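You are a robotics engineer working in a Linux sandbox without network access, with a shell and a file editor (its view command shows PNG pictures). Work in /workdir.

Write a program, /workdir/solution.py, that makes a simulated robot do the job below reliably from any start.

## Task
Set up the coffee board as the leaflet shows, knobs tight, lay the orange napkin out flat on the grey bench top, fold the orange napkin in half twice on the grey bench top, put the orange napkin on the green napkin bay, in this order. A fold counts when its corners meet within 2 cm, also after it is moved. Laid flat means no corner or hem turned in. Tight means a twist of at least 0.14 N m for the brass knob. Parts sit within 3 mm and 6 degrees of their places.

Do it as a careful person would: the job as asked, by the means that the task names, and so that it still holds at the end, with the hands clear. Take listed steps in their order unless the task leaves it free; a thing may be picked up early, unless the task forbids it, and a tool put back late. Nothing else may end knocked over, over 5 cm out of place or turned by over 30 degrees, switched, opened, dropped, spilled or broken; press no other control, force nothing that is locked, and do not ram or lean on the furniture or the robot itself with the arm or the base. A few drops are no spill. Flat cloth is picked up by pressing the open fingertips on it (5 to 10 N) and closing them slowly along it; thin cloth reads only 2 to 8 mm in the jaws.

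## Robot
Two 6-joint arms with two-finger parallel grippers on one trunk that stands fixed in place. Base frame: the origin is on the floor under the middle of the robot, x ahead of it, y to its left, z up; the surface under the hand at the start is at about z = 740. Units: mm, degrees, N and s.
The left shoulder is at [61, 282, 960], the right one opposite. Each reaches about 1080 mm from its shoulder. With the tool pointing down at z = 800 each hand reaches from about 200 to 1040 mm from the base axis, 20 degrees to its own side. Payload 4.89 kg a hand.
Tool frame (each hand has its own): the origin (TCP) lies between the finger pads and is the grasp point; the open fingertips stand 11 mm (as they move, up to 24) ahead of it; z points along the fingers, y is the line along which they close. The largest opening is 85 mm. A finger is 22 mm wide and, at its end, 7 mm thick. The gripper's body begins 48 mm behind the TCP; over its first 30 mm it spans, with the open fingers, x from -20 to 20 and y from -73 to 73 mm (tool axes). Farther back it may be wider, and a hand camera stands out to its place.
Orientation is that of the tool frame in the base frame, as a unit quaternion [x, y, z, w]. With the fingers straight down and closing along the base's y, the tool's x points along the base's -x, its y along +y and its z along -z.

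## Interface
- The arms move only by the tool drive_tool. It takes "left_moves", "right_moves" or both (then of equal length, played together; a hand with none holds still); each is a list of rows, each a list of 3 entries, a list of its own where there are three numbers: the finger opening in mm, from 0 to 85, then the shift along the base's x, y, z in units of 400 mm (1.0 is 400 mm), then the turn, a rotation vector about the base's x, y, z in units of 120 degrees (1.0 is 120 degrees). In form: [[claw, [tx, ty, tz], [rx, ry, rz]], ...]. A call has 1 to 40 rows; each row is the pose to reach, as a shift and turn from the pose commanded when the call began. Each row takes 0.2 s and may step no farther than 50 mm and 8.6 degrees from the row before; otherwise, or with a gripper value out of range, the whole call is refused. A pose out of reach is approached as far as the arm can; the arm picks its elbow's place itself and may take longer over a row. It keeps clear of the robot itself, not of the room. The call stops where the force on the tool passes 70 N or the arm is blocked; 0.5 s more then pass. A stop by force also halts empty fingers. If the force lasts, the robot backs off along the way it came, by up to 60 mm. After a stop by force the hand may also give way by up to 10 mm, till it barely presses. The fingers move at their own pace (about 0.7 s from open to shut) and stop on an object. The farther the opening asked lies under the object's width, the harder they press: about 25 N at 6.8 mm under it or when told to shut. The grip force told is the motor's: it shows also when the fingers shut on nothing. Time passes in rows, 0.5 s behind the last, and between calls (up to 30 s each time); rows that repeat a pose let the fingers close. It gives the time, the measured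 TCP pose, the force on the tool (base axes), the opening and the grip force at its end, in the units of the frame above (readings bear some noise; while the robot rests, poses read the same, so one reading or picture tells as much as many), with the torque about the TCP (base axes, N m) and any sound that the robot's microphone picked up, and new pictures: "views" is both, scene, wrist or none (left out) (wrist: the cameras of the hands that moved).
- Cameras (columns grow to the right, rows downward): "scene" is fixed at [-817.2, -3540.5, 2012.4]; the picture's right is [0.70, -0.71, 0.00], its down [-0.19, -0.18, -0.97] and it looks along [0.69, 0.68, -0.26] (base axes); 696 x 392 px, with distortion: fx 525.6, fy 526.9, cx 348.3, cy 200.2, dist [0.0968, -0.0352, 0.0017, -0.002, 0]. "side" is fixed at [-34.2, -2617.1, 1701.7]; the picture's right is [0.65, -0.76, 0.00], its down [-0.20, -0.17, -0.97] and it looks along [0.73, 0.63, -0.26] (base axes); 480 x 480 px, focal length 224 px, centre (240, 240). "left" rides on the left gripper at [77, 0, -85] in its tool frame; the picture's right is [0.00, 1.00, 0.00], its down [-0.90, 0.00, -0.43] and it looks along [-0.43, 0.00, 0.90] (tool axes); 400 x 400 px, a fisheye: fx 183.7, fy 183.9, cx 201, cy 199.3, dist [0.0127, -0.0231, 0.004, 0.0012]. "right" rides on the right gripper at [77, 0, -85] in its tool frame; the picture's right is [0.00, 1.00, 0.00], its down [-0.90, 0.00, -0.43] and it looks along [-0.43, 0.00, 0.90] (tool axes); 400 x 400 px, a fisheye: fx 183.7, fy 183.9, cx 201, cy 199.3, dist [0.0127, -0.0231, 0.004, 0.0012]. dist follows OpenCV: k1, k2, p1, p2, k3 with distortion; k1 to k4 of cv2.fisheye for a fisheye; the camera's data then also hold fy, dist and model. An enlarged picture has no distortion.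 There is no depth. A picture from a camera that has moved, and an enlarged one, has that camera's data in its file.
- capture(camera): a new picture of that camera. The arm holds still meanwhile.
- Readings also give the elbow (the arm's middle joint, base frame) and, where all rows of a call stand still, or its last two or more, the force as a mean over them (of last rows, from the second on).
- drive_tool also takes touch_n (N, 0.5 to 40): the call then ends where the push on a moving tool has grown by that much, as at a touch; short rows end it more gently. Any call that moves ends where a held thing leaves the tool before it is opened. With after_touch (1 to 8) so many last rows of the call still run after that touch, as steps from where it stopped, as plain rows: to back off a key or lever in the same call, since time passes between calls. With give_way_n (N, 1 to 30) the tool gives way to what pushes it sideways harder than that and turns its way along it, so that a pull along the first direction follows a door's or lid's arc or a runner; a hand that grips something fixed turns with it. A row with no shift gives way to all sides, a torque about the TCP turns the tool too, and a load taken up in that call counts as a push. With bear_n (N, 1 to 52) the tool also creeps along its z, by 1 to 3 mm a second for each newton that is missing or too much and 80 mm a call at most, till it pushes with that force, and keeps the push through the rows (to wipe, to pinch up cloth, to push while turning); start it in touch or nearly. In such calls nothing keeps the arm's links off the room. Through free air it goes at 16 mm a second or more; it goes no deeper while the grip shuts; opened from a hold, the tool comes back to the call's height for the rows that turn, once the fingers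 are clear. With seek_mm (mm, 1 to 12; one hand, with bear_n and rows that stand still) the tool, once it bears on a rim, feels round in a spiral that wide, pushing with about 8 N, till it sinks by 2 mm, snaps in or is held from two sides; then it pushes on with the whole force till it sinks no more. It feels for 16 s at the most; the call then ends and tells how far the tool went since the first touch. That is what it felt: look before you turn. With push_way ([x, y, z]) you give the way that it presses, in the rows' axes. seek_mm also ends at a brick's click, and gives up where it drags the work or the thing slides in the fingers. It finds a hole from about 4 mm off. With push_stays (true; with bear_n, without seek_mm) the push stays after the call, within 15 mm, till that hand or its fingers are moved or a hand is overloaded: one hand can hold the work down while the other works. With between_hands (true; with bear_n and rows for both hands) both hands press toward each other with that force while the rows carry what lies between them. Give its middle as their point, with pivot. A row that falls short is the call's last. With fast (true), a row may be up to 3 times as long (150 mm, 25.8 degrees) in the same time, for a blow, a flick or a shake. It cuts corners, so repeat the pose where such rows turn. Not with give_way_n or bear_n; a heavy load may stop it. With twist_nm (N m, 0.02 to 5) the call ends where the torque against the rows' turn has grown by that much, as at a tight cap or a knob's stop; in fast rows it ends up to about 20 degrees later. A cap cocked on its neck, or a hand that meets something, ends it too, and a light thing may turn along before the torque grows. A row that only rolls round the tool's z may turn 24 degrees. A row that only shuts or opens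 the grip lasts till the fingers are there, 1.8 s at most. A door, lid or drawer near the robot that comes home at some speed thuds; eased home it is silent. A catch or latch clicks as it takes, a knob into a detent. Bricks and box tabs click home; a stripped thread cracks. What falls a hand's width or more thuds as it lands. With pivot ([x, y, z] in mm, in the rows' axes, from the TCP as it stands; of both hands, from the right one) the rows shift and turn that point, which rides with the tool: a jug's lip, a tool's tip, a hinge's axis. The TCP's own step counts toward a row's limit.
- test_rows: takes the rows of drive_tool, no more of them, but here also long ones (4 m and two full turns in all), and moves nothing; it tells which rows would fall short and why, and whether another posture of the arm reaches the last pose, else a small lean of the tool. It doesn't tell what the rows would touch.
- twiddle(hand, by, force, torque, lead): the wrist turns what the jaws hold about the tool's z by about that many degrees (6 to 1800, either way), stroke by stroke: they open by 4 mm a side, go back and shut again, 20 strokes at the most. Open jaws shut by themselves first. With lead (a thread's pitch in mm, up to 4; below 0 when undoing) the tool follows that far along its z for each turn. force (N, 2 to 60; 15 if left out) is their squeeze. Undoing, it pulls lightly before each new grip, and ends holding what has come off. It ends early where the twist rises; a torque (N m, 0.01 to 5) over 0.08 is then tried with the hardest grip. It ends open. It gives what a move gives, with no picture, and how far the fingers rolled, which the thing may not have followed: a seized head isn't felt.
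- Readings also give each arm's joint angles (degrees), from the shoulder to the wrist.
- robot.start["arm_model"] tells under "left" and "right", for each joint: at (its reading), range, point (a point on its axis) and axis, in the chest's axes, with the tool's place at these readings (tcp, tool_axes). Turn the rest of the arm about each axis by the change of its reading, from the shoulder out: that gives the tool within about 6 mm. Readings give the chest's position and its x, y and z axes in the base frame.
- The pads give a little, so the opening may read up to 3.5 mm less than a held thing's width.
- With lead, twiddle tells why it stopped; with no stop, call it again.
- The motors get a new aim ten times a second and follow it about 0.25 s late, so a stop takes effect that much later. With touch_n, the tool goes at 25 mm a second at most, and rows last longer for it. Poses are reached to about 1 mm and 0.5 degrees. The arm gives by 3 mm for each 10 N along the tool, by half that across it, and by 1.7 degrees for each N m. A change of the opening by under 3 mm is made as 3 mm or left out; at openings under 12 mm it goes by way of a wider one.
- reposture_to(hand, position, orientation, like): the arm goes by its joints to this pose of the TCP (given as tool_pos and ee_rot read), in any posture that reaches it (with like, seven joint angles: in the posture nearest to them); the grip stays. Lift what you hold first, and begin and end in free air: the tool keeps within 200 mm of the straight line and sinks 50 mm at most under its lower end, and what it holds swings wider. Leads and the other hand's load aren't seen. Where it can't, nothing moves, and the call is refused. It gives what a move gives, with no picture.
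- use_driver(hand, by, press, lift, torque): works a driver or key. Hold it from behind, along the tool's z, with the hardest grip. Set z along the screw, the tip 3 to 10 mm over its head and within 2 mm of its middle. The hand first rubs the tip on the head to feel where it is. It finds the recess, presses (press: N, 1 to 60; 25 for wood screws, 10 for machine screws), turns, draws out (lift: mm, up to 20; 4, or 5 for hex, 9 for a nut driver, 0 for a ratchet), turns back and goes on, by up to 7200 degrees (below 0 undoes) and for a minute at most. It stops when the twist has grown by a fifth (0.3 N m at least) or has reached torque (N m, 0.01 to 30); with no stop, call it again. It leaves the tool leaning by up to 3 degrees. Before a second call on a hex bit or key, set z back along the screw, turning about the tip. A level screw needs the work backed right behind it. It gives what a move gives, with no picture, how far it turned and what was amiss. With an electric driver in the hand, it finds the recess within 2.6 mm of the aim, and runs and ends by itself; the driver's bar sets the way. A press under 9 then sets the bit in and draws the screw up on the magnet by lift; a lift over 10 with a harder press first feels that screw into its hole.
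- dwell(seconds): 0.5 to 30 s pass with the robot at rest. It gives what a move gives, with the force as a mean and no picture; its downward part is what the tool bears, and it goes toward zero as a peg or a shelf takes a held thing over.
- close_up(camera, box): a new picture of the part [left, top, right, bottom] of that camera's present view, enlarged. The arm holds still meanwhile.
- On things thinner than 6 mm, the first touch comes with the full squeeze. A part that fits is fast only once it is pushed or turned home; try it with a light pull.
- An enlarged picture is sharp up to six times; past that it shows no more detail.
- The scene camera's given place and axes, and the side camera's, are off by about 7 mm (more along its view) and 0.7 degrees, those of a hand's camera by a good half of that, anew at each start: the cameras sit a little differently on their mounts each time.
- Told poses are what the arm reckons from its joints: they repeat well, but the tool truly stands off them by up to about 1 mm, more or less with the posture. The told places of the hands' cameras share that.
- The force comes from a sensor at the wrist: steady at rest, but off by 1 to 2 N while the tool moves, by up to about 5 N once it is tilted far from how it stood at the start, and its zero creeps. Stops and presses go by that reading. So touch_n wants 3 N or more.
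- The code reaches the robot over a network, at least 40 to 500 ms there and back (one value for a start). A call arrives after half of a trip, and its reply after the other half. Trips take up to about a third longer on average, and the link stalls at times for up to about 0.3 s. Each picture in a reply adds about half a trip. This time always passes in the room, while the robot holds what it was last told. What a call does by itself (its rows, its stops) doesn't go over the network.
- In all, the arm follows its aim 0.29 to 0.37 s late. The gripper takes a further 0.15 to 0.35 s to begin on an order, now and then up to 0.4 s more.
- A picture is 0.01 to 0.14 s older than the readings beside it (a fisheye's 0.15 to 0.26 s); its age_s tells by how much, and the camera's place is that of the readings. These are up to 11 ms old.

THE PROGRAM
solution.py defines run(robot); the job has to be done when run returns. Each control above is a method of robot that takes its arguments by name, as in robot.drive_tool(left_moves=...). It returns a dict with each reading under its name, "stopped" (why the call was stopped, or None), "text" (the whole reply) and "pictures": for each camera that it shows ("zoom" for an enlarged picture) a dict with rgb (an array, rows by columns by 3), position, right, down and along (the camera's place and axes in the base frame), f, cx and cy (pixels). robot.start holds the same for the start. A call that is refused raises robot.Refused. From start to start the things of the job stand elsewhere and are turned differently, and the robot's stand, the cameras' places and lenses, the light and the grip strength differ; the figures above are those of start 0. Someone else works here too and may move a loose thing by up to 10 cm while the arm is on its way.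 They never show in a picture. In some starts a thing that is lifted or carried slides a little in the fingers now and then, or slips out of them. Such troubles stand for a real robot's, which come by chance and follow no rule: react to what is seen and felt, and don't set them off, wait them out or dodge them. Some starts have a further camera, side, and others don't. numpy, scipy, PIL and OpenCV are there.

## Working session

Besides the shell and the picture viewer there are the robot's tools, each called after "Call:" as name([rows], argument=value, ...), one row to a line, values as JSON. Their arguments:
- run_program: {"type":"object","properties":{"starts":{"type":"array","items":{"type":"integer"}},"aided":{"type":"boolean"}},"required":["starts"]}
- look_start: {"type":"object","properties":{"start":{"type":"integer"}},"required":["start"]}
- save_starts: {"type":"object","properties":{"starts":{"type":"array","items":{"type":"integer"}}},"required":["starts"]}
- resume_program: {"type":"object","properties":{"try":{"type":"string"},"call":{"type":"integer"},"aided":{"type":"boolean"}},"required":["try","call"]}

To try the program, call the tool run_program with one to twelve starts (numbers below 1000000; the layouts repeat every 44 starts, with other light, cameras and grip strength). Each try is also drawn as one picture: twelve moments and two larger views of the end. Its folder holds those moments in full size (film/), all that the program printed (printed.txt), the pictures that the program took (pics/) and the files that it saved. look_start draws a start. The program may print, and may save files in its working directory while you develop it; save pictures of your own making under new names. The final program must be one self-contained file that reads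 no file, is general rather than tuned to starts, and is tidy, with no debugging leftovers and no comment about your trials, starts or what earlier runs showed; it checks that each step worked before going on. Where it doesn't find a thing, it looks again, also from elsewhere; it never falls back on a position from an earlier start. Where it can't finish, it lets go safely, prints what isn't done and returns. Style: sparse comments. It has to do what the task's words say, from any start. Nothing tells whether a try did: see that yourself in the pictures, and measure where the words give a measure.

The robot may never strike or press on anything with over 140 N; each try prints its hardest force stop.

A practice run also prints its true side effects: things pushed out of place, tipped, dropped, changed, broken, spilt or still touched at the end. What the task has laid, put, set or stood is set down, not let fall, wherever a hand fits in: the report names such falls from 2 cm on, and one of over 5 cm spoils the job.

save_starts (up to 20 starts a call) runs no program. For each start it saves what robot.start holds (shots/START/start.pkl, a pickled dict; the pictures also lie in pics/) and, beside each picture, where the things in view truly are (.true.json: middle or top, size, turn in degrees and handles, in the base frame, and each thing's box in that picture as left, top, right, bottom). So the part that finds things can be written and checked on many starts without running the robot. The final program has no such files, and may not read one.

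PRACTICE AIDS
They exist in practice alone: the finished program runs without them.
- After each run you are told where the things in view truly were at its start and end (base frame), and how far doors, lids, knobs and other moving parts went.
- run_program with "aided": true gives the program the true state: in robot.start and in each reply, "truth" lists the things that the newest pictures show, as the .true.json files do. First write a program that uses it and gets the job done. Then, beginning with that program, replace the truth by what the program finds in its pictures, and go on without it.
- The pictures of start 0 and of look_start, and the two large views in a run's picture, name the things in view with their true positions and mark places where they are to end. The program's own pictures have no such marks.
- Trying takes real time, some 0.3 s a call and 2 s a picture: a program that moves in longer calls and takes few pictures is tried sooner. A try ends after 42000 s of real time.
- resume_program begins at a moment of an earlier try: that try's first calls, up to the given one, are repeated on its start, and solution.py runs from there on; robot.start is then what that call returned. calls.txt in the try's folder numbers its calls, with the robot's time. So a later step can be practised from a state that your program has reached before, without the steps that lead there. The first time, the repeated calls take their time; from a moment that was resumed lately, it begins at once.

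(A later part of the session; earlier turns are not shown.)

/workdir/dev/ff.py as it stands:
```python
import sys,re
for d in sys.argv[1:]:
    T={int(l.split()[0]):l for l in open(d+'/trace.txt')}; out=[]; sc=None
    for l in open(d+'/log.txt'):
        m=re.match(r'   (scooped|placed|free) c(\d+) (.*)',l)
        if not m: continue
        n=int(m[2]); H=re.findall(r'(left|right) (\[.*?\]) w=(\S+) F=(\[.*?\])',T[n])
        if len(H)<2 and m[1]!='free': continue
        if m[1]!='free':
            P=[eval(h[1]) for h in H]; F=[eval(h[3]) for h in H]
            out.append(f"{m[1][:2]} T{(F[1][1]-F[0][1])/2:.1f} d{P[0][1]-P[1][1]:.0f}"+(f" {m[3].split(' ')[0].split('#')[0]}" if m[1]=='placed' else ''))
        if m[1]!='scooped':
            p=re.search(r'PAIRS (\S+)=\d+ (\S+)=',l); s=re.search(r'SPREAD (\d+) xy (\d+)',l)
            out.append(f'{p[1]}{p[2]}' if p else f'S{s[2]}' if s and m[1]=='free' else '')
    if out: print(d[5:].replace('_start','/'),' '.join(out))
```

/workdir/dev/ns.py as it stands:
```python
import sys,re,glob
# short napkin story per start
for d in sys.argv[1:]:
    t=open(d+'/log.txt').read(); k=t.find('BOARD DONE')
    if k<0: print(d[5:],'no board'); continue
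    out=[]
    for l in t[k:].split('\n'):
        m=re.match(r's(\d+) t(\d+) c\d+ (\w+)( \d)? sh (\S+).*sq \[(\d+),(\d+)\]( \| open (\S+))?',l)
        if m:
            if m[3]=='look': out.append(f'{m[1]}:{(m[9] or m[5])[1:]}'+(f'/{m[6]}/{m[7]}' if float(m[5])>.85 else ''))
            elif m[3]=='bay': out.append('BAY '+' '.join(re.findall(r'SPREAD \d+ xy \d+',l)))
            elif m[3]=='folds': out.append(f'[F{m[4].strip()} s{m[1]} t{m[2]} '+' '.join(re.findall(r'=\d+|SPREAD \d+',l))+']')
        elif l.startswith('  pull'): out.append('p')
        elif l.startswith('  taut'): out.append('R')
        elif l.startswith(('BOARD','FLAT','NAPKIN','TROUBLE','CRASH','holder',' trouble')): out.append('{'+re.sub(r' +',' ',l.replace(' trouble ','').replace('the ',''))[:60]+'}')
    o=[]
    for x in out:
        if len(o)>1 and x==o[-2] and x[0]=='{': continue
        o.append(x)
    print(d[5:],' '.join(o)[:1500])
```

Call:
run_program(starts=[73,75,78,83,87,88,89,90,91,92,93,94], aided=true)

```text
start 73: the program ran to its end; ended at 2237 s after 908 calls; force stops 0; side effects: none; picture: runs/063_start73/film.png
truly, at the start (base frame, mm): coffee board middle [702.0, 349.0, 753.0], turned -89.0 degrees; stand bridge middle [741.0, -9.0, 745.0], turned -87.0 degrees; coffee dripper middle [535.0, 274.0, 771.0], turned -93.0 degrees; stand post middle [865.0, -134.0, 811.0], turned -120.0 degrees; stand post middle [837.0, -183.0, 811.0], turned -120.0 degrees; mesh filter middle [539.0, 372.0, 762.0], turned -83.0 degrees; enamel mug middle [465.0, 476.0, 770.0], turned -17.0 degrees; sugar pot middle [655.0, 628.0, 760.0], turned -67.0 degrees; milk pot middle [510.0, 138.0, 767.0], turned -172.0 degrees; small water glass middle [589.0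, 104.0, 771.0], turned 97.0 degrees; sugar pot lid middle [576.0, 647.0, 752.0], turned 43.0 degrees; brass knob middle [669.0, -205.0, 748.0], turned 49.0 degrees; brass knob middle [952.0, 13.0, 748.0], turned 174.0 degrees; orange napkin middle [576.0, -95.0, 757.0], its own corners [[661.0, 1.0, 741.0], [658.0, -54.0, 741.0], [486.0, -174.0, 741.0], [561.0, -94.0, 763.0]], 30% lying open; grey bench top top [780.0, 150.0, 740.0], turned -90.0 degrees; green napkin bay top [701.0, 447.0, 748.0], turned -89.0 degrees
truly, at the end (base frame, mm): coffee board middle [701.0, 349.0, 753.0], turned -90.0 degrees; stand bridge middle [750.0, 257.0, 863.0], turned -89.0 degrees; coffee dripper middle [751.0, 258.0, 887.0], turned -165.0 degrees; stand post middle [749.0, 314.0, 813.0], turned -90.0 degrees; stand post middle [750.0, 199.0, 813.0], turned -92.0 degrees; mesh filter middle [750.0, 257.0, 898.0], turned -143.0 degrees; enamel mug middle [739.0, 258.0, 778.0], turned -93.0 degrees; sugar pot middle [643.0, 317.0, 768.0], turned -91.0 degrees; milk pot middle [643.0, 253.0, 775.0], turned 158.0 degrees; small water glass middle [644.0, 190.0, 779.0], turned 172.0 degrees; sugar pot lid middle [643.0, 317.0, 793.0], turned -31.0 degrees; brass knob middle [749.0, 314.0, 876.0], turned 53.0 degrees; brass knob middle [750.0, 199.0, 876.0], turned -171.0 degrees; orange napkin middle [696.0, 449.0, 752.0], its own corners [[640.0, 514.0, 757.0], [639.0, 517.0, 757.0], [640.0, 514.0, 751.0], [628.0, 516.0, 749.0]], 26% lying open; grey bench top top [780.0, 150.0, 740.0], turned -90.0 degrees; green napkin bay top [700.0, 447.0, 748.0], turned -90.0 degrees

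start 75: the program ran to its end; ended at 975 s after 401 calls; force stops 0; side effects: none; picture: runs/063_start75/film.png
truly, at the start (base frame, mm): coffee board middle [695.0, 392.0, 753.0], turned -92.0 degrees; stand bridge middle [764.0, 85.0, 745.0], turned -80.0 degrees; coffee dripper middle [500.0, 316.0, 771.0], turned -9.0 degrees; stand post middle [881.0, 72.0, 811.0], turned -75.0 degrees; stand post middle [896.0, 18.0, 811.0], turned -75.0 degrees; mesh filter middle [520.0, 425.0, 762.0], turned -90.0 degrees; enamel mug middle [486.0, 519.0, 770.0], turned -96.0 degrees; sugar pot middle [451.0, 639.0, 760.0], turned 113.0 degrees; milk pot middle [467.0, 220.0, 767.0], turned -78.0 degrees; small water glass middle [541.0, 123.0, 771.0], turned -169.0 degrees; sugar pot lid middle [575.0, 737.0, 752.0], turned -42.0 degrees; brass knob middle [757.0, -144.0, 748.0], turned -88.0 degrees; brass knob middle [969.0, 18.0, 748.0], turned 94.0 degrees; orange napkin middle [611.0, -23.0, 753.0], its own corners [[698.0, 76.0, 741.0], [699.0, 11.0, 741.0], [503.0, -94.0, 741.0], [579.0, -13.0, 762.0]], 31% lying open; grey bench top top [780.0, 200.0, 740.0], turned -90.0 degrees; green napkin bay top [698.0, 490.0, 748.0], turned -92.0 degrees
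truly, at the end (base frame, mm): coffee board middle [695.0, 391.0, 753.0], turned -92.0 degrees; stand bridge middle [739.0, 296.0, 863.0], turned 88.0 degrees; coffee dripper middle [500.0, 316.0, 771.0], turned -9.0 degrees; stand post middle [742.0, 354.0, 813.0], turned -4.0 degrees; stand post middle [738.0, 239.0, 813.0], turned -92.0 degrees; mesh filter middle [520.0, 425.0, 762.0], turned -90.0 degrees; enamel mug middle [730.0, 296.0, 778.0], turned -93.0 degrees; milk pot middle [467.0, 220.0, 767.0], turned -78.0 degrees; small water glass middle [541.0, 123.0, 771.0], turned -169.0 degrees; brass knob middle [742.0, 354.0, 876.0], turned -104.0 degrees; brass knob middle [651.0, 7.0, 753.0], turned 30.0 degrees; orange napkin middle [604.0, -16.0, 751.0], its own corners [[684.0, 94.0, 741.0], [689.0, 12.0, 747.0], [504.0, -99.0, 741.0], [572.0, -10.0, 762.0]], 31% lying open; grey bench top top [780.0, 200.0, 740.0], turned -90.0 degrees; green napkin bay top [699.0, 489.0, 748.0], turned -92.0 degrees
Not done: setting up the coffee board; laying the napkin flat, folding it and putting it on its bay (the knob is not to be found on the bench).

start 78: the program ran to its end; ended at 2564 s after 1061 calls; force stops 0; side effects: cof napkin is still touched; picture: runs/063_start78/film.png
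truly, at the start (base frame, mm): coffee board middle [690.0, 350.0, 753.0], turned -92.0 degrees; stand bridge middle [756.0, 14.0, 745.0], turned -64.0 degrees; coffee dripper middle [512.0, 205.0, 771.0], turned -98.0 degrees; stand post middle [903.0, -43.0, 811.0], turned -116.0 degrees; stand post middle [878.0, -94.0, 811.0], turned -116.0 degrees; mesh filter middle [501.0, 375.0, 762.0], turned -28.0 degrees; enamel mug middle [710.0, 672.0, 770.0], turned 129.0 degrees; sugar pot middle [487.0, 485.0, 760.0], turned 163.0 degrees; milk pot middle [619.0, 108.0, 767.0], turned -13.0 degrees; small water glass middle [499.0, 104.0, 771.0], turned -134.0 degrees; sugar pot lid middle [542.0, 728.0, 752.0], turned 93.0 degrees; brass knob middle [875.0, -194.0, 748.0], turned 154.0 degrees; brass knob middle [755.0, -241.0, 748.0], turned 88.0 degrees; orange napkin middle [602.0, -32.0, 752.0], its own corners [[685.0, 72.0, 741.0], [678.0, -5.0, 741.0], [496.0, -99.0, 748.0], [587.0, -19.0, 765.0]], 29% lying open; grey bench top top [780.0, 150.0, 740.0], turned -90.0 degrees; green napkin bay top [694.0, 448.0, 748.0], turned -92.0 degrees
truly, at the end (base frame, mm): coffee board middle [690.0, 352.0, 753.0], turned -92.0 degrees; stand bridge middle [735.0, 258.0, 863.0], turned 88.0 degrees; coffee dripper middle [735.0, 259.0, 887.0], turned -145.0 degrees; stand post middle [736.0, 315.0, 813.0], turned -94.0 degrees; stand post middle [732.0, 200.0, 813.0], turned -94.0 degrees; mesh filter middle [735.0, 258.0, 898.0], turned 89.0 degrees; enamel mug middle [724.0, 259.0, 778.0], turned -92.0 degrees; sugar pot middle [631.0, 323.0, 768.0], turned 119.0 degrees; milk pot middle [628.0, 258.0, 775.0], turned -45.0 degrees; small water glass middle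 [626.0, 196.0, 779.0], turned -61.0 degrees; sugar pot lid middle [631.0, 323.0, 793.0], turned 18.0 degrees; brass knob middle [736.0, 315.0, 876.0], turned -173.0 degrees; brass knob middle [732.0, 200.0, 876.0], turned 81.0 degrees; orange napkin middle [589.0, -78.0, 742.0], its own corners [[718.0, -182.0, 741.0], [466.0, -219.0, 745.0], [458.0, 50.0, 744.0], [726.0, 57.0, 741.0]], 90% lying open; grey bench top top [780.0, 150.0, 740.0], turned -90.0 degrees; green napkin bay top [693.0, 450.0, 748.0], turned -92.0 degrees

start 83: the program ran to its end; ended at 490 s after 262 calls; force stops 0; side effects: none; picture: runs/063_start83/film.png
truly, at the start (base frame, mm): coffee board middle [708.0, 427.0, 753.0], turned -90.0 degrees; stand bridge middle [797.0, 20.0, 745.0], turned -108.0 degrees; coffee dripper middle [535.0, 325.0, 771.0], turned 72.0 degrees; stand post middle [672.0, -66.0, 811.0], turned -105.0 degrees; stand post middle [658.0, -120.0, 811.0], turned -105.0 degrees; mesh filter middle [500.0, 431.0, 762.0], turned -11.0 degrees; enamel mug middle [514.0, 543.0, 770.0], turned -96.0 degrees; sugar pot middle [643.0, 696.0, 760.0], turned 5.0 degrees; milk pot middle [526.0, 189.0, 767.0], turned 5.0 degrees; small water glass middle [632.0, 156.0, 771.0], turned -40.0 degrees; sugar pot lid middle [563.0, 781.0, 752.0], turned -101.0 degrees; brass knob middle [749.0, -138.0, 748.0], turned 28.0 degrees; brass knob middle [859.0, -236.0, 748.0], turned -63.0 degrees; orange napkin middle [620.0, 7.0, 756.0], its own corners [[715.0, 91.0, 743.0], [711.0, 36.0, 744.0], [529.0, -48.0, 741.0], [516.0, 67.0, 741.0]], 34% lying open; grey bench top top [780.0, 200.0, 740.0], turned -90.0 degrees; green napkin bay top [709.0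, 525.0, 748.0], turned -90.0 degrees
truly, at the end (base frame, mm): coffee board middle [709.0, 427.0, 753.0], turned -90.0 degrees; stand bridge middle [756.0, 334.0, 863.0], turned -91.0 degrees; coffee dripper middle [535.0, 325.0, 771.0], turned 72.0 degrees; stand post middle [756.0, 392.0, 813.0], turned 179.0 degrees; stand post middle [755.0, 277.0, 813.0], turned -91.0 degrees; mesh filter middle [500.0, 431.0, 762.0], turned -11.0 degrees; enamel mug middle [745.0, 334.0, 778.0], turned -89.0 degrees; sugar pot middle [643.0, 696.0, 760.0], turned 5.0 degrees; milk pot middle [526.0, 189.0, 767.0], turned 5.0 degrees; small water glass middle [632.0, 156.0, 771.0], turned -40.0 degrees; sugar pot lid middle [563.0, 781.0, 752.0], turned -101.0 degrees; brass knob middle [749.0, -138.0, 748.0], turned 28.0 degrees; brass knob middle [859.0, -236.0, 748.0], turned -63.0 degrees; orange napkin middle [620.0, 7.0, 756.0], its own corners [[715.0, 91.0, 743.0], [711.0, 36.0, 744.0], [529.0, -48.0, 741.0], [516.0, 67.0, 741.0]], 34% lying open; grey bench top top [780.0, 200.0, 740.0], turned -90.0 degrees; green napkin bay top [709.0, 525.0, 748.0], turned -90.0 degrees
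  return _methods._mean(a, axis=axis, dtype=dtype,
  ret = ret.dtype.type(ret / rcount)

start 87: the program ran to its end; ended at 2599 s after 989 calls; force stops 0; side effects: none; picture: runs/063_start87/film.png
truly, at the start (base frame, mm): coffee board middle [707.0, 360.0, 753.0], turned -85.0 degrees; stand bridge middle [779.0, 61.0, 745.0], turned -95.0 degrees; coffee dripper middle [524.0, 262.0, 771.0], turned -91.0 degrees; stand post middle [823.0, -126.0, 811.0], turned -59.0 degrees; stand post middle [851.0, -174.0, 811.0], turned -59.0 degrees; mesh filter middle [494.0, 374.0, 762.0], turned 41.0 degrees; enamel mug middle [504.0, 483.0, 770.0], turned -103.0 degrees; sugar pot middle [463.0, 659.0, 760.0], turned 1.0 degrees; milk pot middle [508.0, 134.0, 767.0], turned -17.0 degrees; small water glass middle [592.0, 99.0, 771.0], turned -123.0 degrees; sugar pot lid middle [588.0, 647.0, 752.0], turned 114.0 degrees; brass knob middle [679.0, -277.0, 748.0], turned -49.0 degrees; brass knob middle [647.0, -128.0, 748.0], turned 57.0 degrees; orange napkin middle [594.0, -70.0, 757.0], its own corners [[657.0, 36.0, 748.0], [684.0, -37.0, 742.0], [508.0, -145.0, 741.0], [535.0, -25.0, 754.0]], 31% lying open; grey bench top top [780.0, 150.0, 740.0], turned -90.0 degrees; green napkin bay top [699.0, 457.0, 748.0], turned -85.0 degrees
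truly, at the end (base frame, mm): coffee board middle [707.0, 361.0, 753.0], turned -85.0 degrees; stand bridge middle [763.0, 272.0, 863.0], turned 95.0 degrees; coffee dripper middle [763.0, 273.0, 887.0], turned -40.0 degrees; stand post middle [758.0, 330.0, 813.0], turned 3.0 degrees; stand post middle [768.0, 216.0, 813.0], turned -87.0 degrees; mesh filter middle [763.0, 272.0, 898.0], turned 121.0 degrees; enamel mug middle [752.0, 272.0, 778.0], turned -85.0 degrees; sugar pot middle [652.0, 324.0, 768.0], turned -39.0 degrees; milk pot middle [656.0, 261.0, 775.0], turned -86.0 degrees; small water glass middle [662.0, 198.0, 779.0], turned -73.0 degrees; sugar pot lid middle [652.0, 324.0, 793.0], turned 44.0 degrees; brass knob middle [758.0, 330.0, 876.0], turned -55.0 degrees; brass knob middle [768.0, 216.0, 876.0], turned 156.0 degrees; orange napkin middle [567.0, 24.0, 753.0], its own corners [[463.0, 95.0, 743.0], [528.0, 85.0, 741.0], [602.0, -50.0, 742.0], [511.0, 42.0, 755.0]], 28% lying open; grey bench top top [780.0, 150.0, 740.0], turned -90.0 degrees; green napkin bay top [698.0, 458.0, 748.0], turned -85.0 degrees

start 88: the program ran to its end; ended at 2375 s after 946 calls; force stops 0; side effects: cof napkin is still touched; picture: runs/063_start88/film.png
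truly, at the start (base frame, mm): coffee board middle [759.0, 265.0, 753.0], turned -93.0 degrees; stand bridge middle [826.0, -71.0, 745.0], turned -97.0 degrees; coffee dripper middle [536.0, 181.0, 771.0], turned 98.0 degrees; stand post middle [753.0, -211.0, 811.0], turned -98.0 degrees; stand post middle [745.0, -266.0, 811.0], turned -98.0 degrees; mesh filter middle [588.0, 301.0, 762.0], turned -90.0 degrees; enamel mug middle [655.0, 616.0, 770.0], turned 142.0 degrees; sugar pot middle [586.0, 405.0, 760.0], turned -62.0 degrees; milk pot middle [557.0, 95.0, 767.0], turned 105.0 degrees; small water glass middle [548.0, 22.0, 771.0], turned 79.0 degrees; sugar pot lid middle [559.0, 484.0, 752.0], turned -28.0 degrees; brass knob middle [649.0, -250.0, 748.0], turned -103.0 degrees; brass knob middle [765.0, -371.0, 748.0], turned -37.0 degrees; orange napkin middle [670.0, -99.0, 757.0], its own corners [[773.0, -19.0, 746.0], [762.0, -67.0, 742.0], [583.0, -179.0, 741.0], [547.0, -65.0, 741.0]], 35% lying open; grey bench top top [830.0, 50.0, 740.0], turned -90.0 degrees; green napkin bay top [764.0, 363.0, 748.0], turned -93.0 degrees
truly, at the end (base frame, mm): coffee board middle [759.0, 265.0, 753.0], turned -93.0 degrees; stand bridge middle [802.0, 170.0, 863.0], turned -93.0 degrees; coffee dripper middle [802.0, 170.0, 887.0], turned 155.0 degrees; stand post middle [805.0, 227.0, 813.0], turned 175.0 degrees; stand post middle [799.0, 113.0, 813.0], turned -95.0 degrees; mesh filter middle [802.0, 170.0, 898.0], turned -108.0 degrees; enamel mug middle [791.0, 171.0, 778.0], turned -92.0 degrees; sugar pot middle [698.0, 236.0, 768.0], turned -65.0 degrees; milk pot middle [696.0, 172.0, 775.0], turned 72.0 degrees; small water glass middle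 [693.0, 110.0, 779.0], turned 151.0 degrees; sugar pot lid middle [698.0, 235.0, 796.0], turned -105.0 degrees; brass knob middle [799.0, 113.0, 876.0], turned 9.0 degrees; brass knob middle [805.0, 227.0, 876.0], turned -79.0 degrees; orange napkin middle [657.0, -118.0, 749.0], its own corners [[701.0, 31.0, 740.0], [674.0, -121.0, 740.0], [649.0, -294.0, 755.0], [565.0, -127.0, 752.0]], 43% lying open; grey bench top top [830.0, 50.0, 740.0], turned -90.0 degrees; green napkin bay top [764.0, 363.0, 748.0], turned -93.0 degrees

start 89: the program ran to its end; ended at 2489 s after 994 calls; force stops 0; side effects: cof napkin is still touched; picture: runs/063_start89/film.png
truly, at the start (base frame, mm): coffee board middle [694.0, 332.0, 753.0], turned -86.0 degrees; stand bridge middle [686.0, -287.0, 745.0], turned 19.0 degrees; coffee dripper middle [508.0, 246.0, 771.0], turned -100.0 degrees; stand post middle [770.0, -87.0, 811.0], turned -104.0 degrees; stand post middle [757.0, -142.0, 811.0], turned -104.0 degrees; mesh filter middle [500.0, 352.0, 762.0], turned -102.0 degrees; enamel mug middle [515.0, 486.0, 770.0], turned -109.0 degrees; sugar pot middle [495.0, 624.0, 760.0], turned 174.0 degrees; milk pot middle [525.0, 134.0, 767.0], turned 3.0 degrees; small water glass middle [756.0, 55.0, 771.0], turned 32.0 degrees; sugar pot lid middle [685.0, 620.0, 752.0], turned 83.0 degrees; brass knob middle [822.0, -199.0, 748.0], turned 177.0 degrees; orange napkin middle [600.0, -52.0, 753.0], its own corners [[681.0, 57.0, 741.0], [687.0, -26.0, 741.0], [493.0, -103.0, 761.0], [592.0, -58.0, 750.0]], 31% lying open; grey bench top top [780.0, 150.0, 740.0], turned -90.0 degrees; green napkin bay top [687.0, 430.0, 748.0], turned -86.0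 degrees; post holder middle [764.0, -115.0, 752.0], turned -104.0 degrees
truly, at the end (base frame, mm): coffee board middle [694.0, 333.0, 753.0], turned -86.0 degrees; stand bridge middle [749.0, 244.0, 863.0], turned -86.0 degrees; coffee dripper middle [749.0, 244.0, 887.0], turned -37.0 degrees; stand post middle [744.0, 302.0, 813.0], turned -177.0 degrees; stand post middle [752.0, 187.0, 813.0], turned -88.0 degrees; mesh filter middle [749.0, 245.0, 898.0], turned 171.0 degrees; enamel mug middle [738.0, 244.0, 778.0], turned -85.0 degrees; sugar pot middle [638.0, 298.0, 768.0], turned 132.0 degrees; milk pot middle [642.0, 234.0, 775.0], turned 52.0 degrees; small water glass middle [647.0, 171.0, 779.0], turned 96.0 degrees; sugar pot lid middle [638.0, 299.0, 793.0], turned 11.0 degrees; brass knob middle [744.0, 302.0, 876.0], turned -165.0 degrees; brass knob middle [752.0, 187.0, 876.0], turned 139.0 degrees; orange napkin middle [616.0, -77.0, 746.0], its own corners [[457.0, 12.0, 753.0], [640.0, -20.0, 745.0], [719.0, -203.0, 740.0], [633.0, -66.0, 741.0]], 38% lying open; grey bench top top [780.0, 150.0, 740.0], turned -90.0 degrees; green napkin bay top [687.0, 431.0, 748.0], turned -86.0 degrees

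start 90: the program ran to its end; ended at 2626 s after 989 calls; force stops 0; side effects: cof napkin is still touched; picture: runs/063_start90/film.png
truly, at the start (base frame, mm): coffee board middle [751.0, 244.0, 753.0], turned -91.0 degrees; stand bridge middle [781.0, -54.0, 745.0], turned -85.0 degrees; coffee dripper middle [538.0, 166.0, 771.0], turned -2.0 degrees; stand post middle [896.0, -115.0, 811.0], turned -72.0 degrees; stand post middle [913.0, -168.0, 811.0], turned -72.0 degrees; mesh filter middle [556.0, 301.0, 762.0], turned -71.0 degrees; enamel mug middle [505.0, 440.0, 770.0], turned -179.0 degrees; sugar pot middle [627.0, 604.0, 760.0], turned -12.0 degrees; milk pot middle [550.0, 42.0, 767.0], turned -128.0 degrees; small water glass middle [682.0, 2.0, 771.0], turned -163.0 degrees; sugar pot lid middle [684.0, 508.0, 752.0], turned -91.0 degrees; brass knob middle [770.0, -278.0, 748.0], turned 0.0 degrees; brass knob middle [903.0, -239.0, 748.0], turned 147.0 degrees; orange napkin middle [630.0, -192.0, 752.0], its own corners [[714.0, -84.0, 741.0], [718.0, -156.0, 741.0], [535.0, -264.0, 741.0], [540.0, -187.0, 777.0]], 35% lying open; grey bench top top [830.0, 50.0, 740.0], turned -90.0 degrees; green napkin bay top [752.0, 342.0, 748.0], turned -91.0 degrees
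truly, at the end (base frame, mm): coffee board middle [751.0, 244.0, 753.0], turned -91.0 degrees; stand bridge middle [797.0, 150.0, 863.0], turned 89.0 degrees; coffee dripper middle [797.0, 150.0, 887.0], turned -4.0 degrees; stand post middle [798.0, 209.0, 813.0], turned -2.0 degrees; stand post middle [797.0, 94.0, 813.0], turned -93.0 degrees; mesh filter middle [797.0, 151.0, 898.0], turned -27.0 degrees; enamel mug middle [787.0, 151.0, 778.0], turned -88.0 degrees; sugar pot middle [692.0, 214.0, 768.0], turned -43.0 degrees; milk pot middle [691.0, 149.0, 775.0], turned -84.0 degrees; small water glass middle [690.0, 87.0, 779.0], turned -89.0 degrees; sugar pot lid middle [692.0, 214.0, 793.0], turned -167.0 degrees; brass knob middle [797.0, 94.0, 876.0], turned 60.0 degrees; brass knob middle [798.0, 209.0, 876.0], turned -171.0 degrees; orange napkin middle [665.0, -119.0, 751.0], its own corners [[717.0, -43.0, 751.0], [659.0, -162.0, 745.0], [570.0, -210.0, 751.0], [621.0, -109.0, 748.0]], 32% lying open; grey bench top top [830.0, 50.0, 740.0], turned -90.0 degrees; green napkin bay top [752.0, 342.0, 748.0], turned -91.0 degrees

start 91: the program ran to its end; ended at 2377 s after 939 calls; force stops 0; side effects: cof napkin is still touched; picture: runs/063_start91/film.png
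truly, at the start (base frame, mm): coffee board middle [706.0, 348.0, 753.0], turned -92.0 degrees; stand bridge middle [756.0, 41.0, 745.0], turned -104.0 degrees; coffee dripper middle [520.0, 282.0, 771.0], turned 93.0 degrees; stand post middle [680.0, -117.0, 811.0], turned -75.0 degrees; stand post middle [694.0, -171.0, 811.0], turned -75.0 degrees; mesh filter middle [508.0, 379.0, 762.0], turned -94.0 degrees; enamel mug middle [493.0, 477.0, 770.0], turned -103.0 degrees; sugar pot middle [660.0, 608.0, 760.0], turned -85.0 degrees; milk pot middle [517.0, 180.0, 767.0], turned -136.0 degrees; small water glass middle [473.0, -4.0, 771.0], turned -165.0 degrees; sugar pot lid middle [559.0, 703.0, 752.0], turned -52.0 degrees; brass knob middle [771.0, -146.0, 748.0], turned -51.0 degrees; brass knob middle [866.0, -326.0, 748.0], turned 168.0 degrees; orange napkin middle [613.0, -6.0, 757.0], its own corners [[687.0, 113.0, 742.0], [696.0, 36.0, 741.0], [516.0, -89.0, 741.0], [591.0, 20.0, 774.0]], 30% lying open; grey bench top top [780.0, 150.0, 740.0], turned -90.0 degrees; green napkin bay top [709.0, 446.0, 748.0], turned -92.0 degrees
truly, at the end (base frame, mm): coffee board middle [706.0, 348.0, 753.0], turned -92.0 degrees; stand bridge middle [751.0, 253.0, 863.0], turned -92.0 degrees; coffee dripper middle [751.0, 253.0, 887.0], turned 151.0 degrees; stand post middle [752.0, 311.0, 813.0], turned -5.0 degrees; stand post middle [748.0, 196.0, 813.0], turned -95.0 degrees; mesh filter middle [750.0, 253.0, 898.0], turned -111.0 degrees; enamel mug middle [740.0, 254.0, 778.0], turned -93.0 degrees; sugar pot middle [647.0, 318.0, 768.0], turned 152.0 degrees; milk pot middle [644.0, 254.0, 775.0], turned -92.0 degrees; small water glass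 middle [641.0, 192.0, 779.0], turned -107.0 degrees; sugar pot lid middle [647.0, 318.0, 793.0], turned -129.0 degrees; brass knob middle [748.0, 196.0, 876.0], turned -106.0 degrees; brass knob middle [752.0, 311.0, 876.0], turned -157.0 degrees; orange napkin middle [565.0, -74.0, 1012.0], its own corners [[529.0, 2.0, 968.0], [596.0, -163.0, 947.0], [561.0, -175.0, 983.0], [528.0, 26.0, 974.0]], 24% lying open; grey bench top top [780.0, 150.0, 740.0], turned -90.0 degrees; green napkin bay top [710.0, 446.0, 748.0], turned -92.0 degrees

start 92: the program ran to its end; ended at 2358 s after 972 calls; force stops 0; side effects: none; picture: runs/063_start92/film.png
truly, at the start (base frame, mm): coffee board middle [783.0, 249.0, 753.0], turned -91.0 degrees; stand bridge middle [996.0, -164.0, 745.0], turned -122.0 degrees; coffee dripper middle [587.0, 173.0, 771.0], turned -68.0 degrees; stand post middle [851.0, -134.0, 811.0], turned -101.0 degrees; stand post middle [840.0, -189.0, 811.0], turned -101.0 degrees; mesh filter middle [602.0, 284.0, 762.0], turned -82.0 degrees; enamel mug middle [586.0, 404.0, 770.0], turned -83.0 degrees; sugar pot middle [675.0, 514.0, 760.0], turned -28.0 degrees; milk pot middle [632.0, 5.0, 767.0], turned 163.0 degrees; small water glass middle [773.0, -2.0, 771.0], turned -2.0 degrees; sugar pot lid middle [594.0, 523.0, 752.0], turned 93.0 degrees; brass knob middle [895.0, -344.0, 748.0], turned -97.0 degrees; brass knob middle [787.0, -297.0, 748.0], turned -77.0 degrees; orange napkin middle [665.0, -188.0, 756.0], its own corners [[741.0, -88.0, 741.0], [744.0, -143.0, 743.0], [599.0, -270.0, 741.0], [623.0, -195.0, 741.0]], 32% lying open; grey bench top top [880.0, 50.0, 740.0], turned -90.0 degrees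; green napkin bay top [784.0, 347.0, 748.0], turned -91.0 degrees
truly, at the end (base frame, mm): coffee board middle [784.0, 249.0, 753.0], turned -91.0 degrees; stand bridge middle [831.0, 156.0, 863.0], turned -90.0 degrees; coffee dripper middle [831.0, 156.0, 887.0], turned -113.0 degrees; stand post middle [831.0, 214.0, 813.0], turned -92.0 degrees; stand post middle [830.0, 99.0, 813.0], turned -93.0 degrees; mesh filter middle [830.0, 157.0, 898.0], turned -7.0 degrees; enamel mug middle [820.0, 157.0, 778.0], turned -91.0 degrees; sugar pot middle [724.0, 218.0, 768.0], turned -45.0 degrees; milk pot middle [725.0, 153.0, 775.0], turned -137.0 degrees; small water glass middle [724.0, 91.0, 779.0], turned 27.0 degrees; sugar pot lid middle [724.0, 218.0, 793.0], turned 19.0 degrees; brass knob middle [831.0, 214.0, 876.0], turned -96.0 degrees; brass knob middle [830.0, 99.0, 876.0], turned -151.0 degrees; orange napkin middle [781.0, 344.0, 752.0], its own corners [[732.0, 408.0, 764.0], [720.0, 408.0, 749.0], [723.0, 407.0, 750.0], [730.0, 416.0, 758.0]], 27% lying open; grey bench top top [880.0, 50.0, 740.0], turned -90.0 degrees; green napkin bay top [785.0, 347.0, 748.0], turned -91.0 degrees

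start 93: the program ran to its end; ended at 2537 s after 929 calls; force stops 0; side effects: none; picture: runs/063_start93/film.png
truly, at the start (base frame, mm): coffee board middle [752.0, 283.0, 753.0], turned -92.0 degrees; stand bridge middle [804.0, -8.0, 745.0], turned -81.0 degrees; coffee dripper middle [578.0, 182.0, 771.0], turned 33.0 degrees; stand post middle [787.0, -184.0, 811.0], turned -124.0 degrees; stand post middle [756.0, -230.0, 811.0], turned -124.0 degrees; mesh filter middle [574.0, 314.0, 762.0], turned -91.0 degrees; enamel mug middle [663.0, 652.0, 770.0], turned 26.0 degrees; sugar pot middle [598.0, 462.0, 760.0], turned -53.0 degrees; milk pot middle [542.0, 87.0, 767.0], turned -68.0 degrees; small water glass middle [515.0, -66.0, 771.0], turned 98.0 degrees; sugar pot lid middle [783.0, 535.0, 752.0], turned -90.0 degrees; brass knob middle [867.0, -286.0, 748.0], turned -103.0 degrees; brass knob middle [887.0, -158.0, 748.0], turned 85.0 degrees; orange napkin middle [662.0, -117.0, 757.0], its own corners [[757.0, -33.0, 741.0], [750.0, -96.0, 743.0], [578.0, -177.0, 741.0], [554.0, -74.0, 741.0]], 35% lying open; grey bench top top [830.0, 100.0, 740.0], turned -90.0 degrees; green napkin bay top [754.0, 381.0, 748.0], turned -92.0 degrees
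truly, at the end (base frame, mm): coffee board middle [751.0, 284.0, 753.0], turned -92.0 degrees; stand bridge middle [797.0, 190.0, 863.0], turned -91.0 degrees; coffee dripper middle [797.0, 190.0, 887.0], turned -14.0 degrees; stand post middle [798.0, 247.0, 813.0], turned -94.0 degrees; stand post middle [795.0, 132.0, 813.0], turned -94.0 degrees; mesh filter middle [796.0, 189.0, 898.0], turned -123.0 degrees; enamel mug middle [786.0, 190.0, 778.0], turned -92.0 degrees; sugar pot middle [691.0, 253.0, 768.0], turned -98.0 degrees; milk pot middle [690.0, 189.0, 775.0], turned -24.0 degrees; small water glass middle [689.0, 127.0, 779.0], turned 171.0 degrees; sugar pot lid middle [691.0, 253.0, 793.0], turned 118.0 degrees; brass knob middle [795.0, 132.0, 876.0], turned 124.0 degrees; brass knob middle [798.0, 247.0, 876.0], turned 94.0 degrees; orange napkin middle [591.0, -171.0, 744.0], its own corners [[654.0, -109.0, 745.0], [644.0, -112.0, 748.0], [660.0, -109.0, 752.0], [649.0, -116.0, 764.0]], 26% lying open; grey bench top top [830.0, 100.0, 740.0], turned -90.0 degrees; green napkin bay top [754.0, 382.0, 748.0], turned -92.0 degrees

start 94: the program ran to its end; ended at 1694 s after 692 calls; force stops 0; side effects: none; picture: runs/063_start94/film.png
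truly, at the start (base frame, mm): coffee board middle [744.0, 375.0, 753.0], turned -93.0 degrees; stand bridge middle [812.0, 67.0, 745.0], turned -104.0 degrees; coffee dripper middle [537.0, 273.0, 771.0], turned -93.0 degrees; stand post middle [832.0, -74.0, 811.0], turned -117.0 degrees; stand post middle [806.0, -124.0, 811.0], turned -117.0 degrees; mesh filter middle [572.0, 386.0, 762.0], turned -73.0 degrees; enamel mug middle [539.0, 499.0, 770.0], turned 86.0 degrees; sugar pot middle [665.0, 677.0, 760.0], turned 108.0 degrees; milk pot middle [569.0, 64.0, 767.0], turned -31.0 degrees; small water glass middle [556.0, 174.0, 771.0], turned 164.0 degrees; sugar pot lid middle [570.0, 613.0, 752.0], turned -174.0 degrees; brass knob middle [1004.0, -120.0, 748.0], turned 151.0 degrees; brass knob middle [891.0, -324.0, 748.0], turned 66.0 degrees; orange napkin middle [603.0, -75.0, 756.0], its own corners [[703.0, 22.0, 750.0], [687.0, -51.0, 741.0], [490.0, -122.0, 741.0], [569.0, -93.0, 749.0]], 27% lying open; grey bench top top [830.0, 150.0, 740.0], turned -90.0 degrees; green napkin bay top [749.0, 473.0, 748.0], turned -93.0 degrees
truly, at the end (base frame, mm): coffee board middle [744.0, 376.0, 753.0], turned -93.0 degrees; stand bridge middle [788.0, 281.0, 863.0], turned -92.0 degrees; coffee dripper middle [788.0, 281.0, 887.0], turned -156.0 degrees; stand post middle [790.0, 339.0, 813.0], turned -95.0 degrees; stand post middle [785.0, 223.0, 813.0], turned -95.0 degrees; mesh filter middle [787.0, 281.0, 898.0], turned -48.0 degrees; enamel mug middle [777.0, 282.0, 778.0], turned -93.0 degrees; sugar pot middle [685.0, 346.0, 768.0], turned 59.0 degrees; milk pot middle [681.0, 283.0, 775.0], turned 57.0 degrees; small water glass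 middle [678.0, 220.0, 779.0], turned -138.0 degrees; sugar pot lid middle [685.0, 346.0, 793.0], turned 108.0 degrees; brass knob middle [790.0, 339.0, 876.0], turned 108.0 degrees; brass knob middle [785.0, 223.0, 876.0], turned 56.0 degrees; orange napkin middle [736.0, 478.0, 752.0], its own corners [[680.0, 543.0, 755.0], [666.0, 540.0, 751.0], [677.0, 543.0, 750.0], [680.0, 547.0, 752.0]], 27% lying open; grey bench top top [830.0, 150.0, 740.0], turned -90.0 degrees; green napkin bay top [749.0, 473.0, 748.0], turned -93.0 degrees
```

```bash
cd /workdir; python3 dev/ns.py runs/063_* | cut -c1-1150; python3 dev/fs.py runs/063_* | cut -c1-420; tail -12 runs/063_start83/log.txt | cut -c1-200
```

```text
063_start73 {BOARD DONE 931.2 c365} 1:.3 3:.4 R 5:.77 7:.32 9:.42 11:.32 R 13:.46 15:.38 17:.36 19:.38 21:.28 23:.36 25:.38 27:.4 29:.4 31:.4 R 33:.84 p 34:.94/247/95 35:.93/254/94 p 36:.93/258/97 37:.95/254/96 p 38:.93/256/96 39:.95/253/99 p 40:.97/257/97 41:.96/255/97 p 42:.95/256/94 43:.95/253/97 p 44:.95/257/97 45:.96/256/97 p 46:.95/255/96 47:.95/252/94 R 49:.92/246/94 p 50:.91/239/95 51:.93/257/97 52:.95/259/94 53:.95/259/94 54:.95/258/94 55:.95/259/92 56:.95/256/95 57:.95/258/95 58:.95/259/95 59:.95/257/94 60:.95/258/94 61:.95/258/93 62:.95/257/94 {FLAT 1972.2} [F0 s63 t1974 ] [F1 s66 t2053 =3 =8] [F2 s69 t2132 SPREAD 10] BAY SPREAD 16 xy 13 BAY SPREAD 15 xy 12 {NAPKIN DONE 2234.2}
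063_start75 no board
063_start78 {BOARD DONE 1063.0 c428} 1:.29 3:.34 5:.38 7:.4 9:.4 11:.41 13:.31 15:.31 17:.32 19:.35 21:.42 23:.4 25:.41 27:.34 29:.48 31:.54 R 33:.81 {napkin slipped out of fingers} 35:.56 37:.76 39:.77 R 41:.85/217/103 p 42:.79 p 43:.8 44:.8 p 45:.81 46:.82 p 47:.81 48:.83 p 49:.82 50:.83 p 51:.82 52:.83 p 53:.82 54:.83 p {left hand did not get to its place} 55:.82 p 56:.83 R 58:.83 p 59:.88/227/106 p 60:.87/233/104 61:.88/229/106 p 62:.88/237/104 63:.88/235/106 p 64:.88/236/104 65:.87/234/105 p 66:.88/237/105 67:.87/233/107 p 68:.87/236/102 69:.87/233/105 p 70:.88/237/103 71:.87/233/107 p 72:.88/235/103 R 74:.83 p 75:.89/234/104 p {left hand did not get to its place} 76:.87/226/104 p 77:.88/237/105 78:.86/225/106 p 79:.87/235/103 80:.88/229/106 p 81:.89/236/106 82:.88/229/105 p 83:.88/234/103 84:.88/229/108 p 85:.88/236/102 86:.89/232/106 p 87:.88/236/103 88:.9/233/108 {CRASH capped}
063_start83 no board
063_start87 {BOARD DONE 1097.8 c431} 1:.31 3:.41 5:.37 7:.36 9:.38 11:.33 13:.35 15:.38 17:.38 R 19:.42 21:.33 23:.29 25:.32 27:.24 29:.24 31:.37 33:.39 35:.41 {a move was stopped: stopped in row 14 (right hand): held thi} 37:.38 39:.42 41:.36 43:.44 45:.38 47:.42 R 49:.43 51:.33 53:.35 55:.36 57:.47 R 59:.6 61:.4 63:.35 65:.4 67:.27 69:.28 71:.28 73:.28 75:.28 77:.28 79:.28 {CRASH capped}
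063_start88 {BOARD DONE 872.8 c357} 1:.35 3:.31 5:.33 R 7:.38 9:.34 11:.42 13:.43 15:.39 17:.3 19:.31 21:.31 23:.31 25:.37 27:.25 29:.38 {a move was stopped: stopped in row 16 (left hand): arm was b} 31:.39 33:.39 35:.41 37:.28 39:.28 41:.28 43:.29 45:.32 47:.31 49:.37 51:.33 R 53:.41 55:.37 57:.41 59:.39 61:.31 63:.31 65:.3 67:.35 {right hand did not get to its place} 69:.4 71:.34 73:.35 75:.27 77:.33 79:.29 81:.35 83:.44 {CRASH capped}
063_start89 {BOARD DONE 988.0 c401} 1:.31 3:.39 5:.42 7:.41 9:.36 11:.26 13:.24 15:.41 17:.31 19:.42 R 21:.55 23:.39 25:.4 27:.4 29:.32 31:.33 33:.38 35:.4 37:.41 R 39:.65 41:.36 43:.47 45:.5 47:.34 49:.42 51:.48 53:.43 R 55:.52 57:.51 59:.47 61:.4 63:.32 65:.44 67:.44 69:.34 71:.32 73:.39 75:.31 77:.32 79:.3 81:.36 83:.34 85:.38 {CRASH capped}
063_start90 {BOARD DONE 1124.0 c443} 1:.35 3:.29 5:.4 7:.39 9:.31 11:.3 13:.35 R 15:.43 17:.35 19:.43 21:.31 R 23:.37 25:.38 27:.32 29:.4 R 31:.53 33:.35 R 35:.44 37:.29 R 39:.45 41:.45 43:.39 45:.39 47:.33 49:.31 51:.32 53:.29 55:.28 R {napkin slipped out of fingers} 57:.33 59:.33 61:.29 R 63:.65 65:.63 67:.43 69:.45 71:.37 73:.28 75:.35 {CRASH capped}
063_start91 {BOARD DONE 874.9 c344} 1:.3 3:.4 5:.36 7:.28 9:.29 11:.42 13:.4 R 15:.43 17:.41 R 19:.59 21:.61 23:.6 25:.6 27:.61 29:.6 31:.37 33:.32 35:.37 37:.43 39:.45 41:.27 43:.28 45:.28 47:.33 49:.38 51:.34 53:.37 55:.27 57:.31 59:.32 61:.38 63:.37 R 65:.59 R 67:.69 R 69:.71 71:.74 73:.61 75:.62 77:.29 79:.25 81:.37 83:.37 85:.36 {CRASH capped}
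063_start92 {BOARD DONE 904.1 c376} 1:.32 3:.36 R 5:.44 7:.32 R 9:.47 11:.47 R 13:.7 15:.39 17:.4 19:.37 21:.27 23:.31 25:.32 27:.26 29:.43 31:.4 R 33:.44 35:.34 37:.35 R 39:.4 41:.36 43:.34 45:.45 47:.37 49:.32 51:.28 R 53:.42 55:.29 57:.28 59:.3 61:.34 R 63:.73 R 65:.85/221/131 p 66:.97/252/123 p 67:.97/260/102 {FLAT 2063.9} [F0 s68 t2066 ] [F1 s71 t2147 =4 =1] [F2 s74 t2227 SPREAD 21] BAY SPREAD 23 xy 13 BAY SPREAD 19 xy 13 {NAPKIN DONE 2328.5}
063_start93 {BOARD DONE 1035.0 c372} 1:.35 3:.37 5:.39 7:.34 R 9:.41 11:.46 13:.36 15:.35 17:.36 19:.28 21:.28 23:.29 25:.32 27:.5 R 29:.61 31:.31 33:.29 35:.24 37:.25 39:.29 41:.3 43:.32 45:.26 47:.32 49:.34 R 51:.47 R 53:.59 55:.59 R 57:.9/238/153 59:.89/230/126 p 60:.88/228/126 p 61:.9/232/125 p 62:.92/235/129 p 63:.95/251/144 64:.98/251/125 p 65:.96/256/118 66:.97/262/106 {FLAT 2355.3} [F0 s67 t2358 ] [F1 s70 t2444 =6 =9] [F2 s73 t2529 SPREAD 21] {CRASH capped}
063_start94 {BOARD DONE 923.4 c365} 1:.27 3:.43 5:.44 7:.44 9:.38 R 11:.66 13:.37 {napkin slipped out of fingers} 15:.43 R 17:.51 19:.39 R 21:.79 R 23:.92/241/142 p 24:.92/235/152 R 26:.96/254/114 p 27:.97/259/100 {FLAT 1389.0} [F0 s28 t1391 ] [F1 s31 t1469 =15 =8] [F2 s35 t1564 SPREAD 10] BAY SPREAD 17 xy 17 BAY SPREAD 16 xy 16 {NAPKIN DONE 1663.7}
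063/73 F1 [-1,3,0][-8,-2,2] | sc [-3,2,3][0,-8,1] | pl 33:-2,9 -6,2 -8,6 | F2 10:-2,9 -3,4,8 2,4,6 | sc 9:-8,-4 -4,1 -4,2 | bay 15:-12,2 0,0,6 -1,3,6
063/75 
063/78 
063/83 
063/87 
063/88 
063/89 
063/90 
063/91 
063/92 F1 [-4,-2,0][1,1,0] | sc [-2,1,0][-2,3,4] | pl 36:-1,1 -5,-7 -7,-2 | F2 21:-2,1 2,-7,19 7,-3,12 | sc 14:-1,2 5,10,7 3,12,8 | bay 19:3,-1 12,0,15 10,8,9
063/93 F1 [2,1,6][-6,6,4] | sc [1,4,3][-10,-4,2] | pl 27:-10,-4 -9,2 -4,-5 | F2 21:-10,-2 6,0,7 -5,-6,19
063/94 F1 [-1,-5,14][-5,-1,6] | sc [5,4,2][-2,-5,8] | pl 31:0,-5 -10,-2 0,-9 | F2 10:1,-5 3,-5 3,-5,8 | sc 13:7,4 7,6 9,8,6 | bay 16:11,3 14,7 14,3
    place = fit(kind.edges, start, views, doubt(kind, 3, 5, 3, 5), reaches, Place(kind.middle(start), start.rot))
  File "solution.py", line 545, in fit
    matches = [match(view, trial.world(pairs), reach) for view, pairs in zip(views, edges)]
               ~~~~~^^^^^^^^^^^^^^^^^^^^^^^^^^^^^^^^^
  File "solution.py", line 506, in match
    pixels, across, steps, strength, scale = edge_profiles(view, pairs, reach)
                                             ~~~~~~~~~~~~~^^^^^^^^^^^^^^^^^^^^
  File "solution.py", line 495, in edge_profiles
    half = int(np.ceil(max(reach * scale, 1.5))) + 4
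           ~~~^^^^^^^^^^^^^^^^^^^^^^^^^^^^^^^^^^
ValueError: cannot convert float NaN to integer
```

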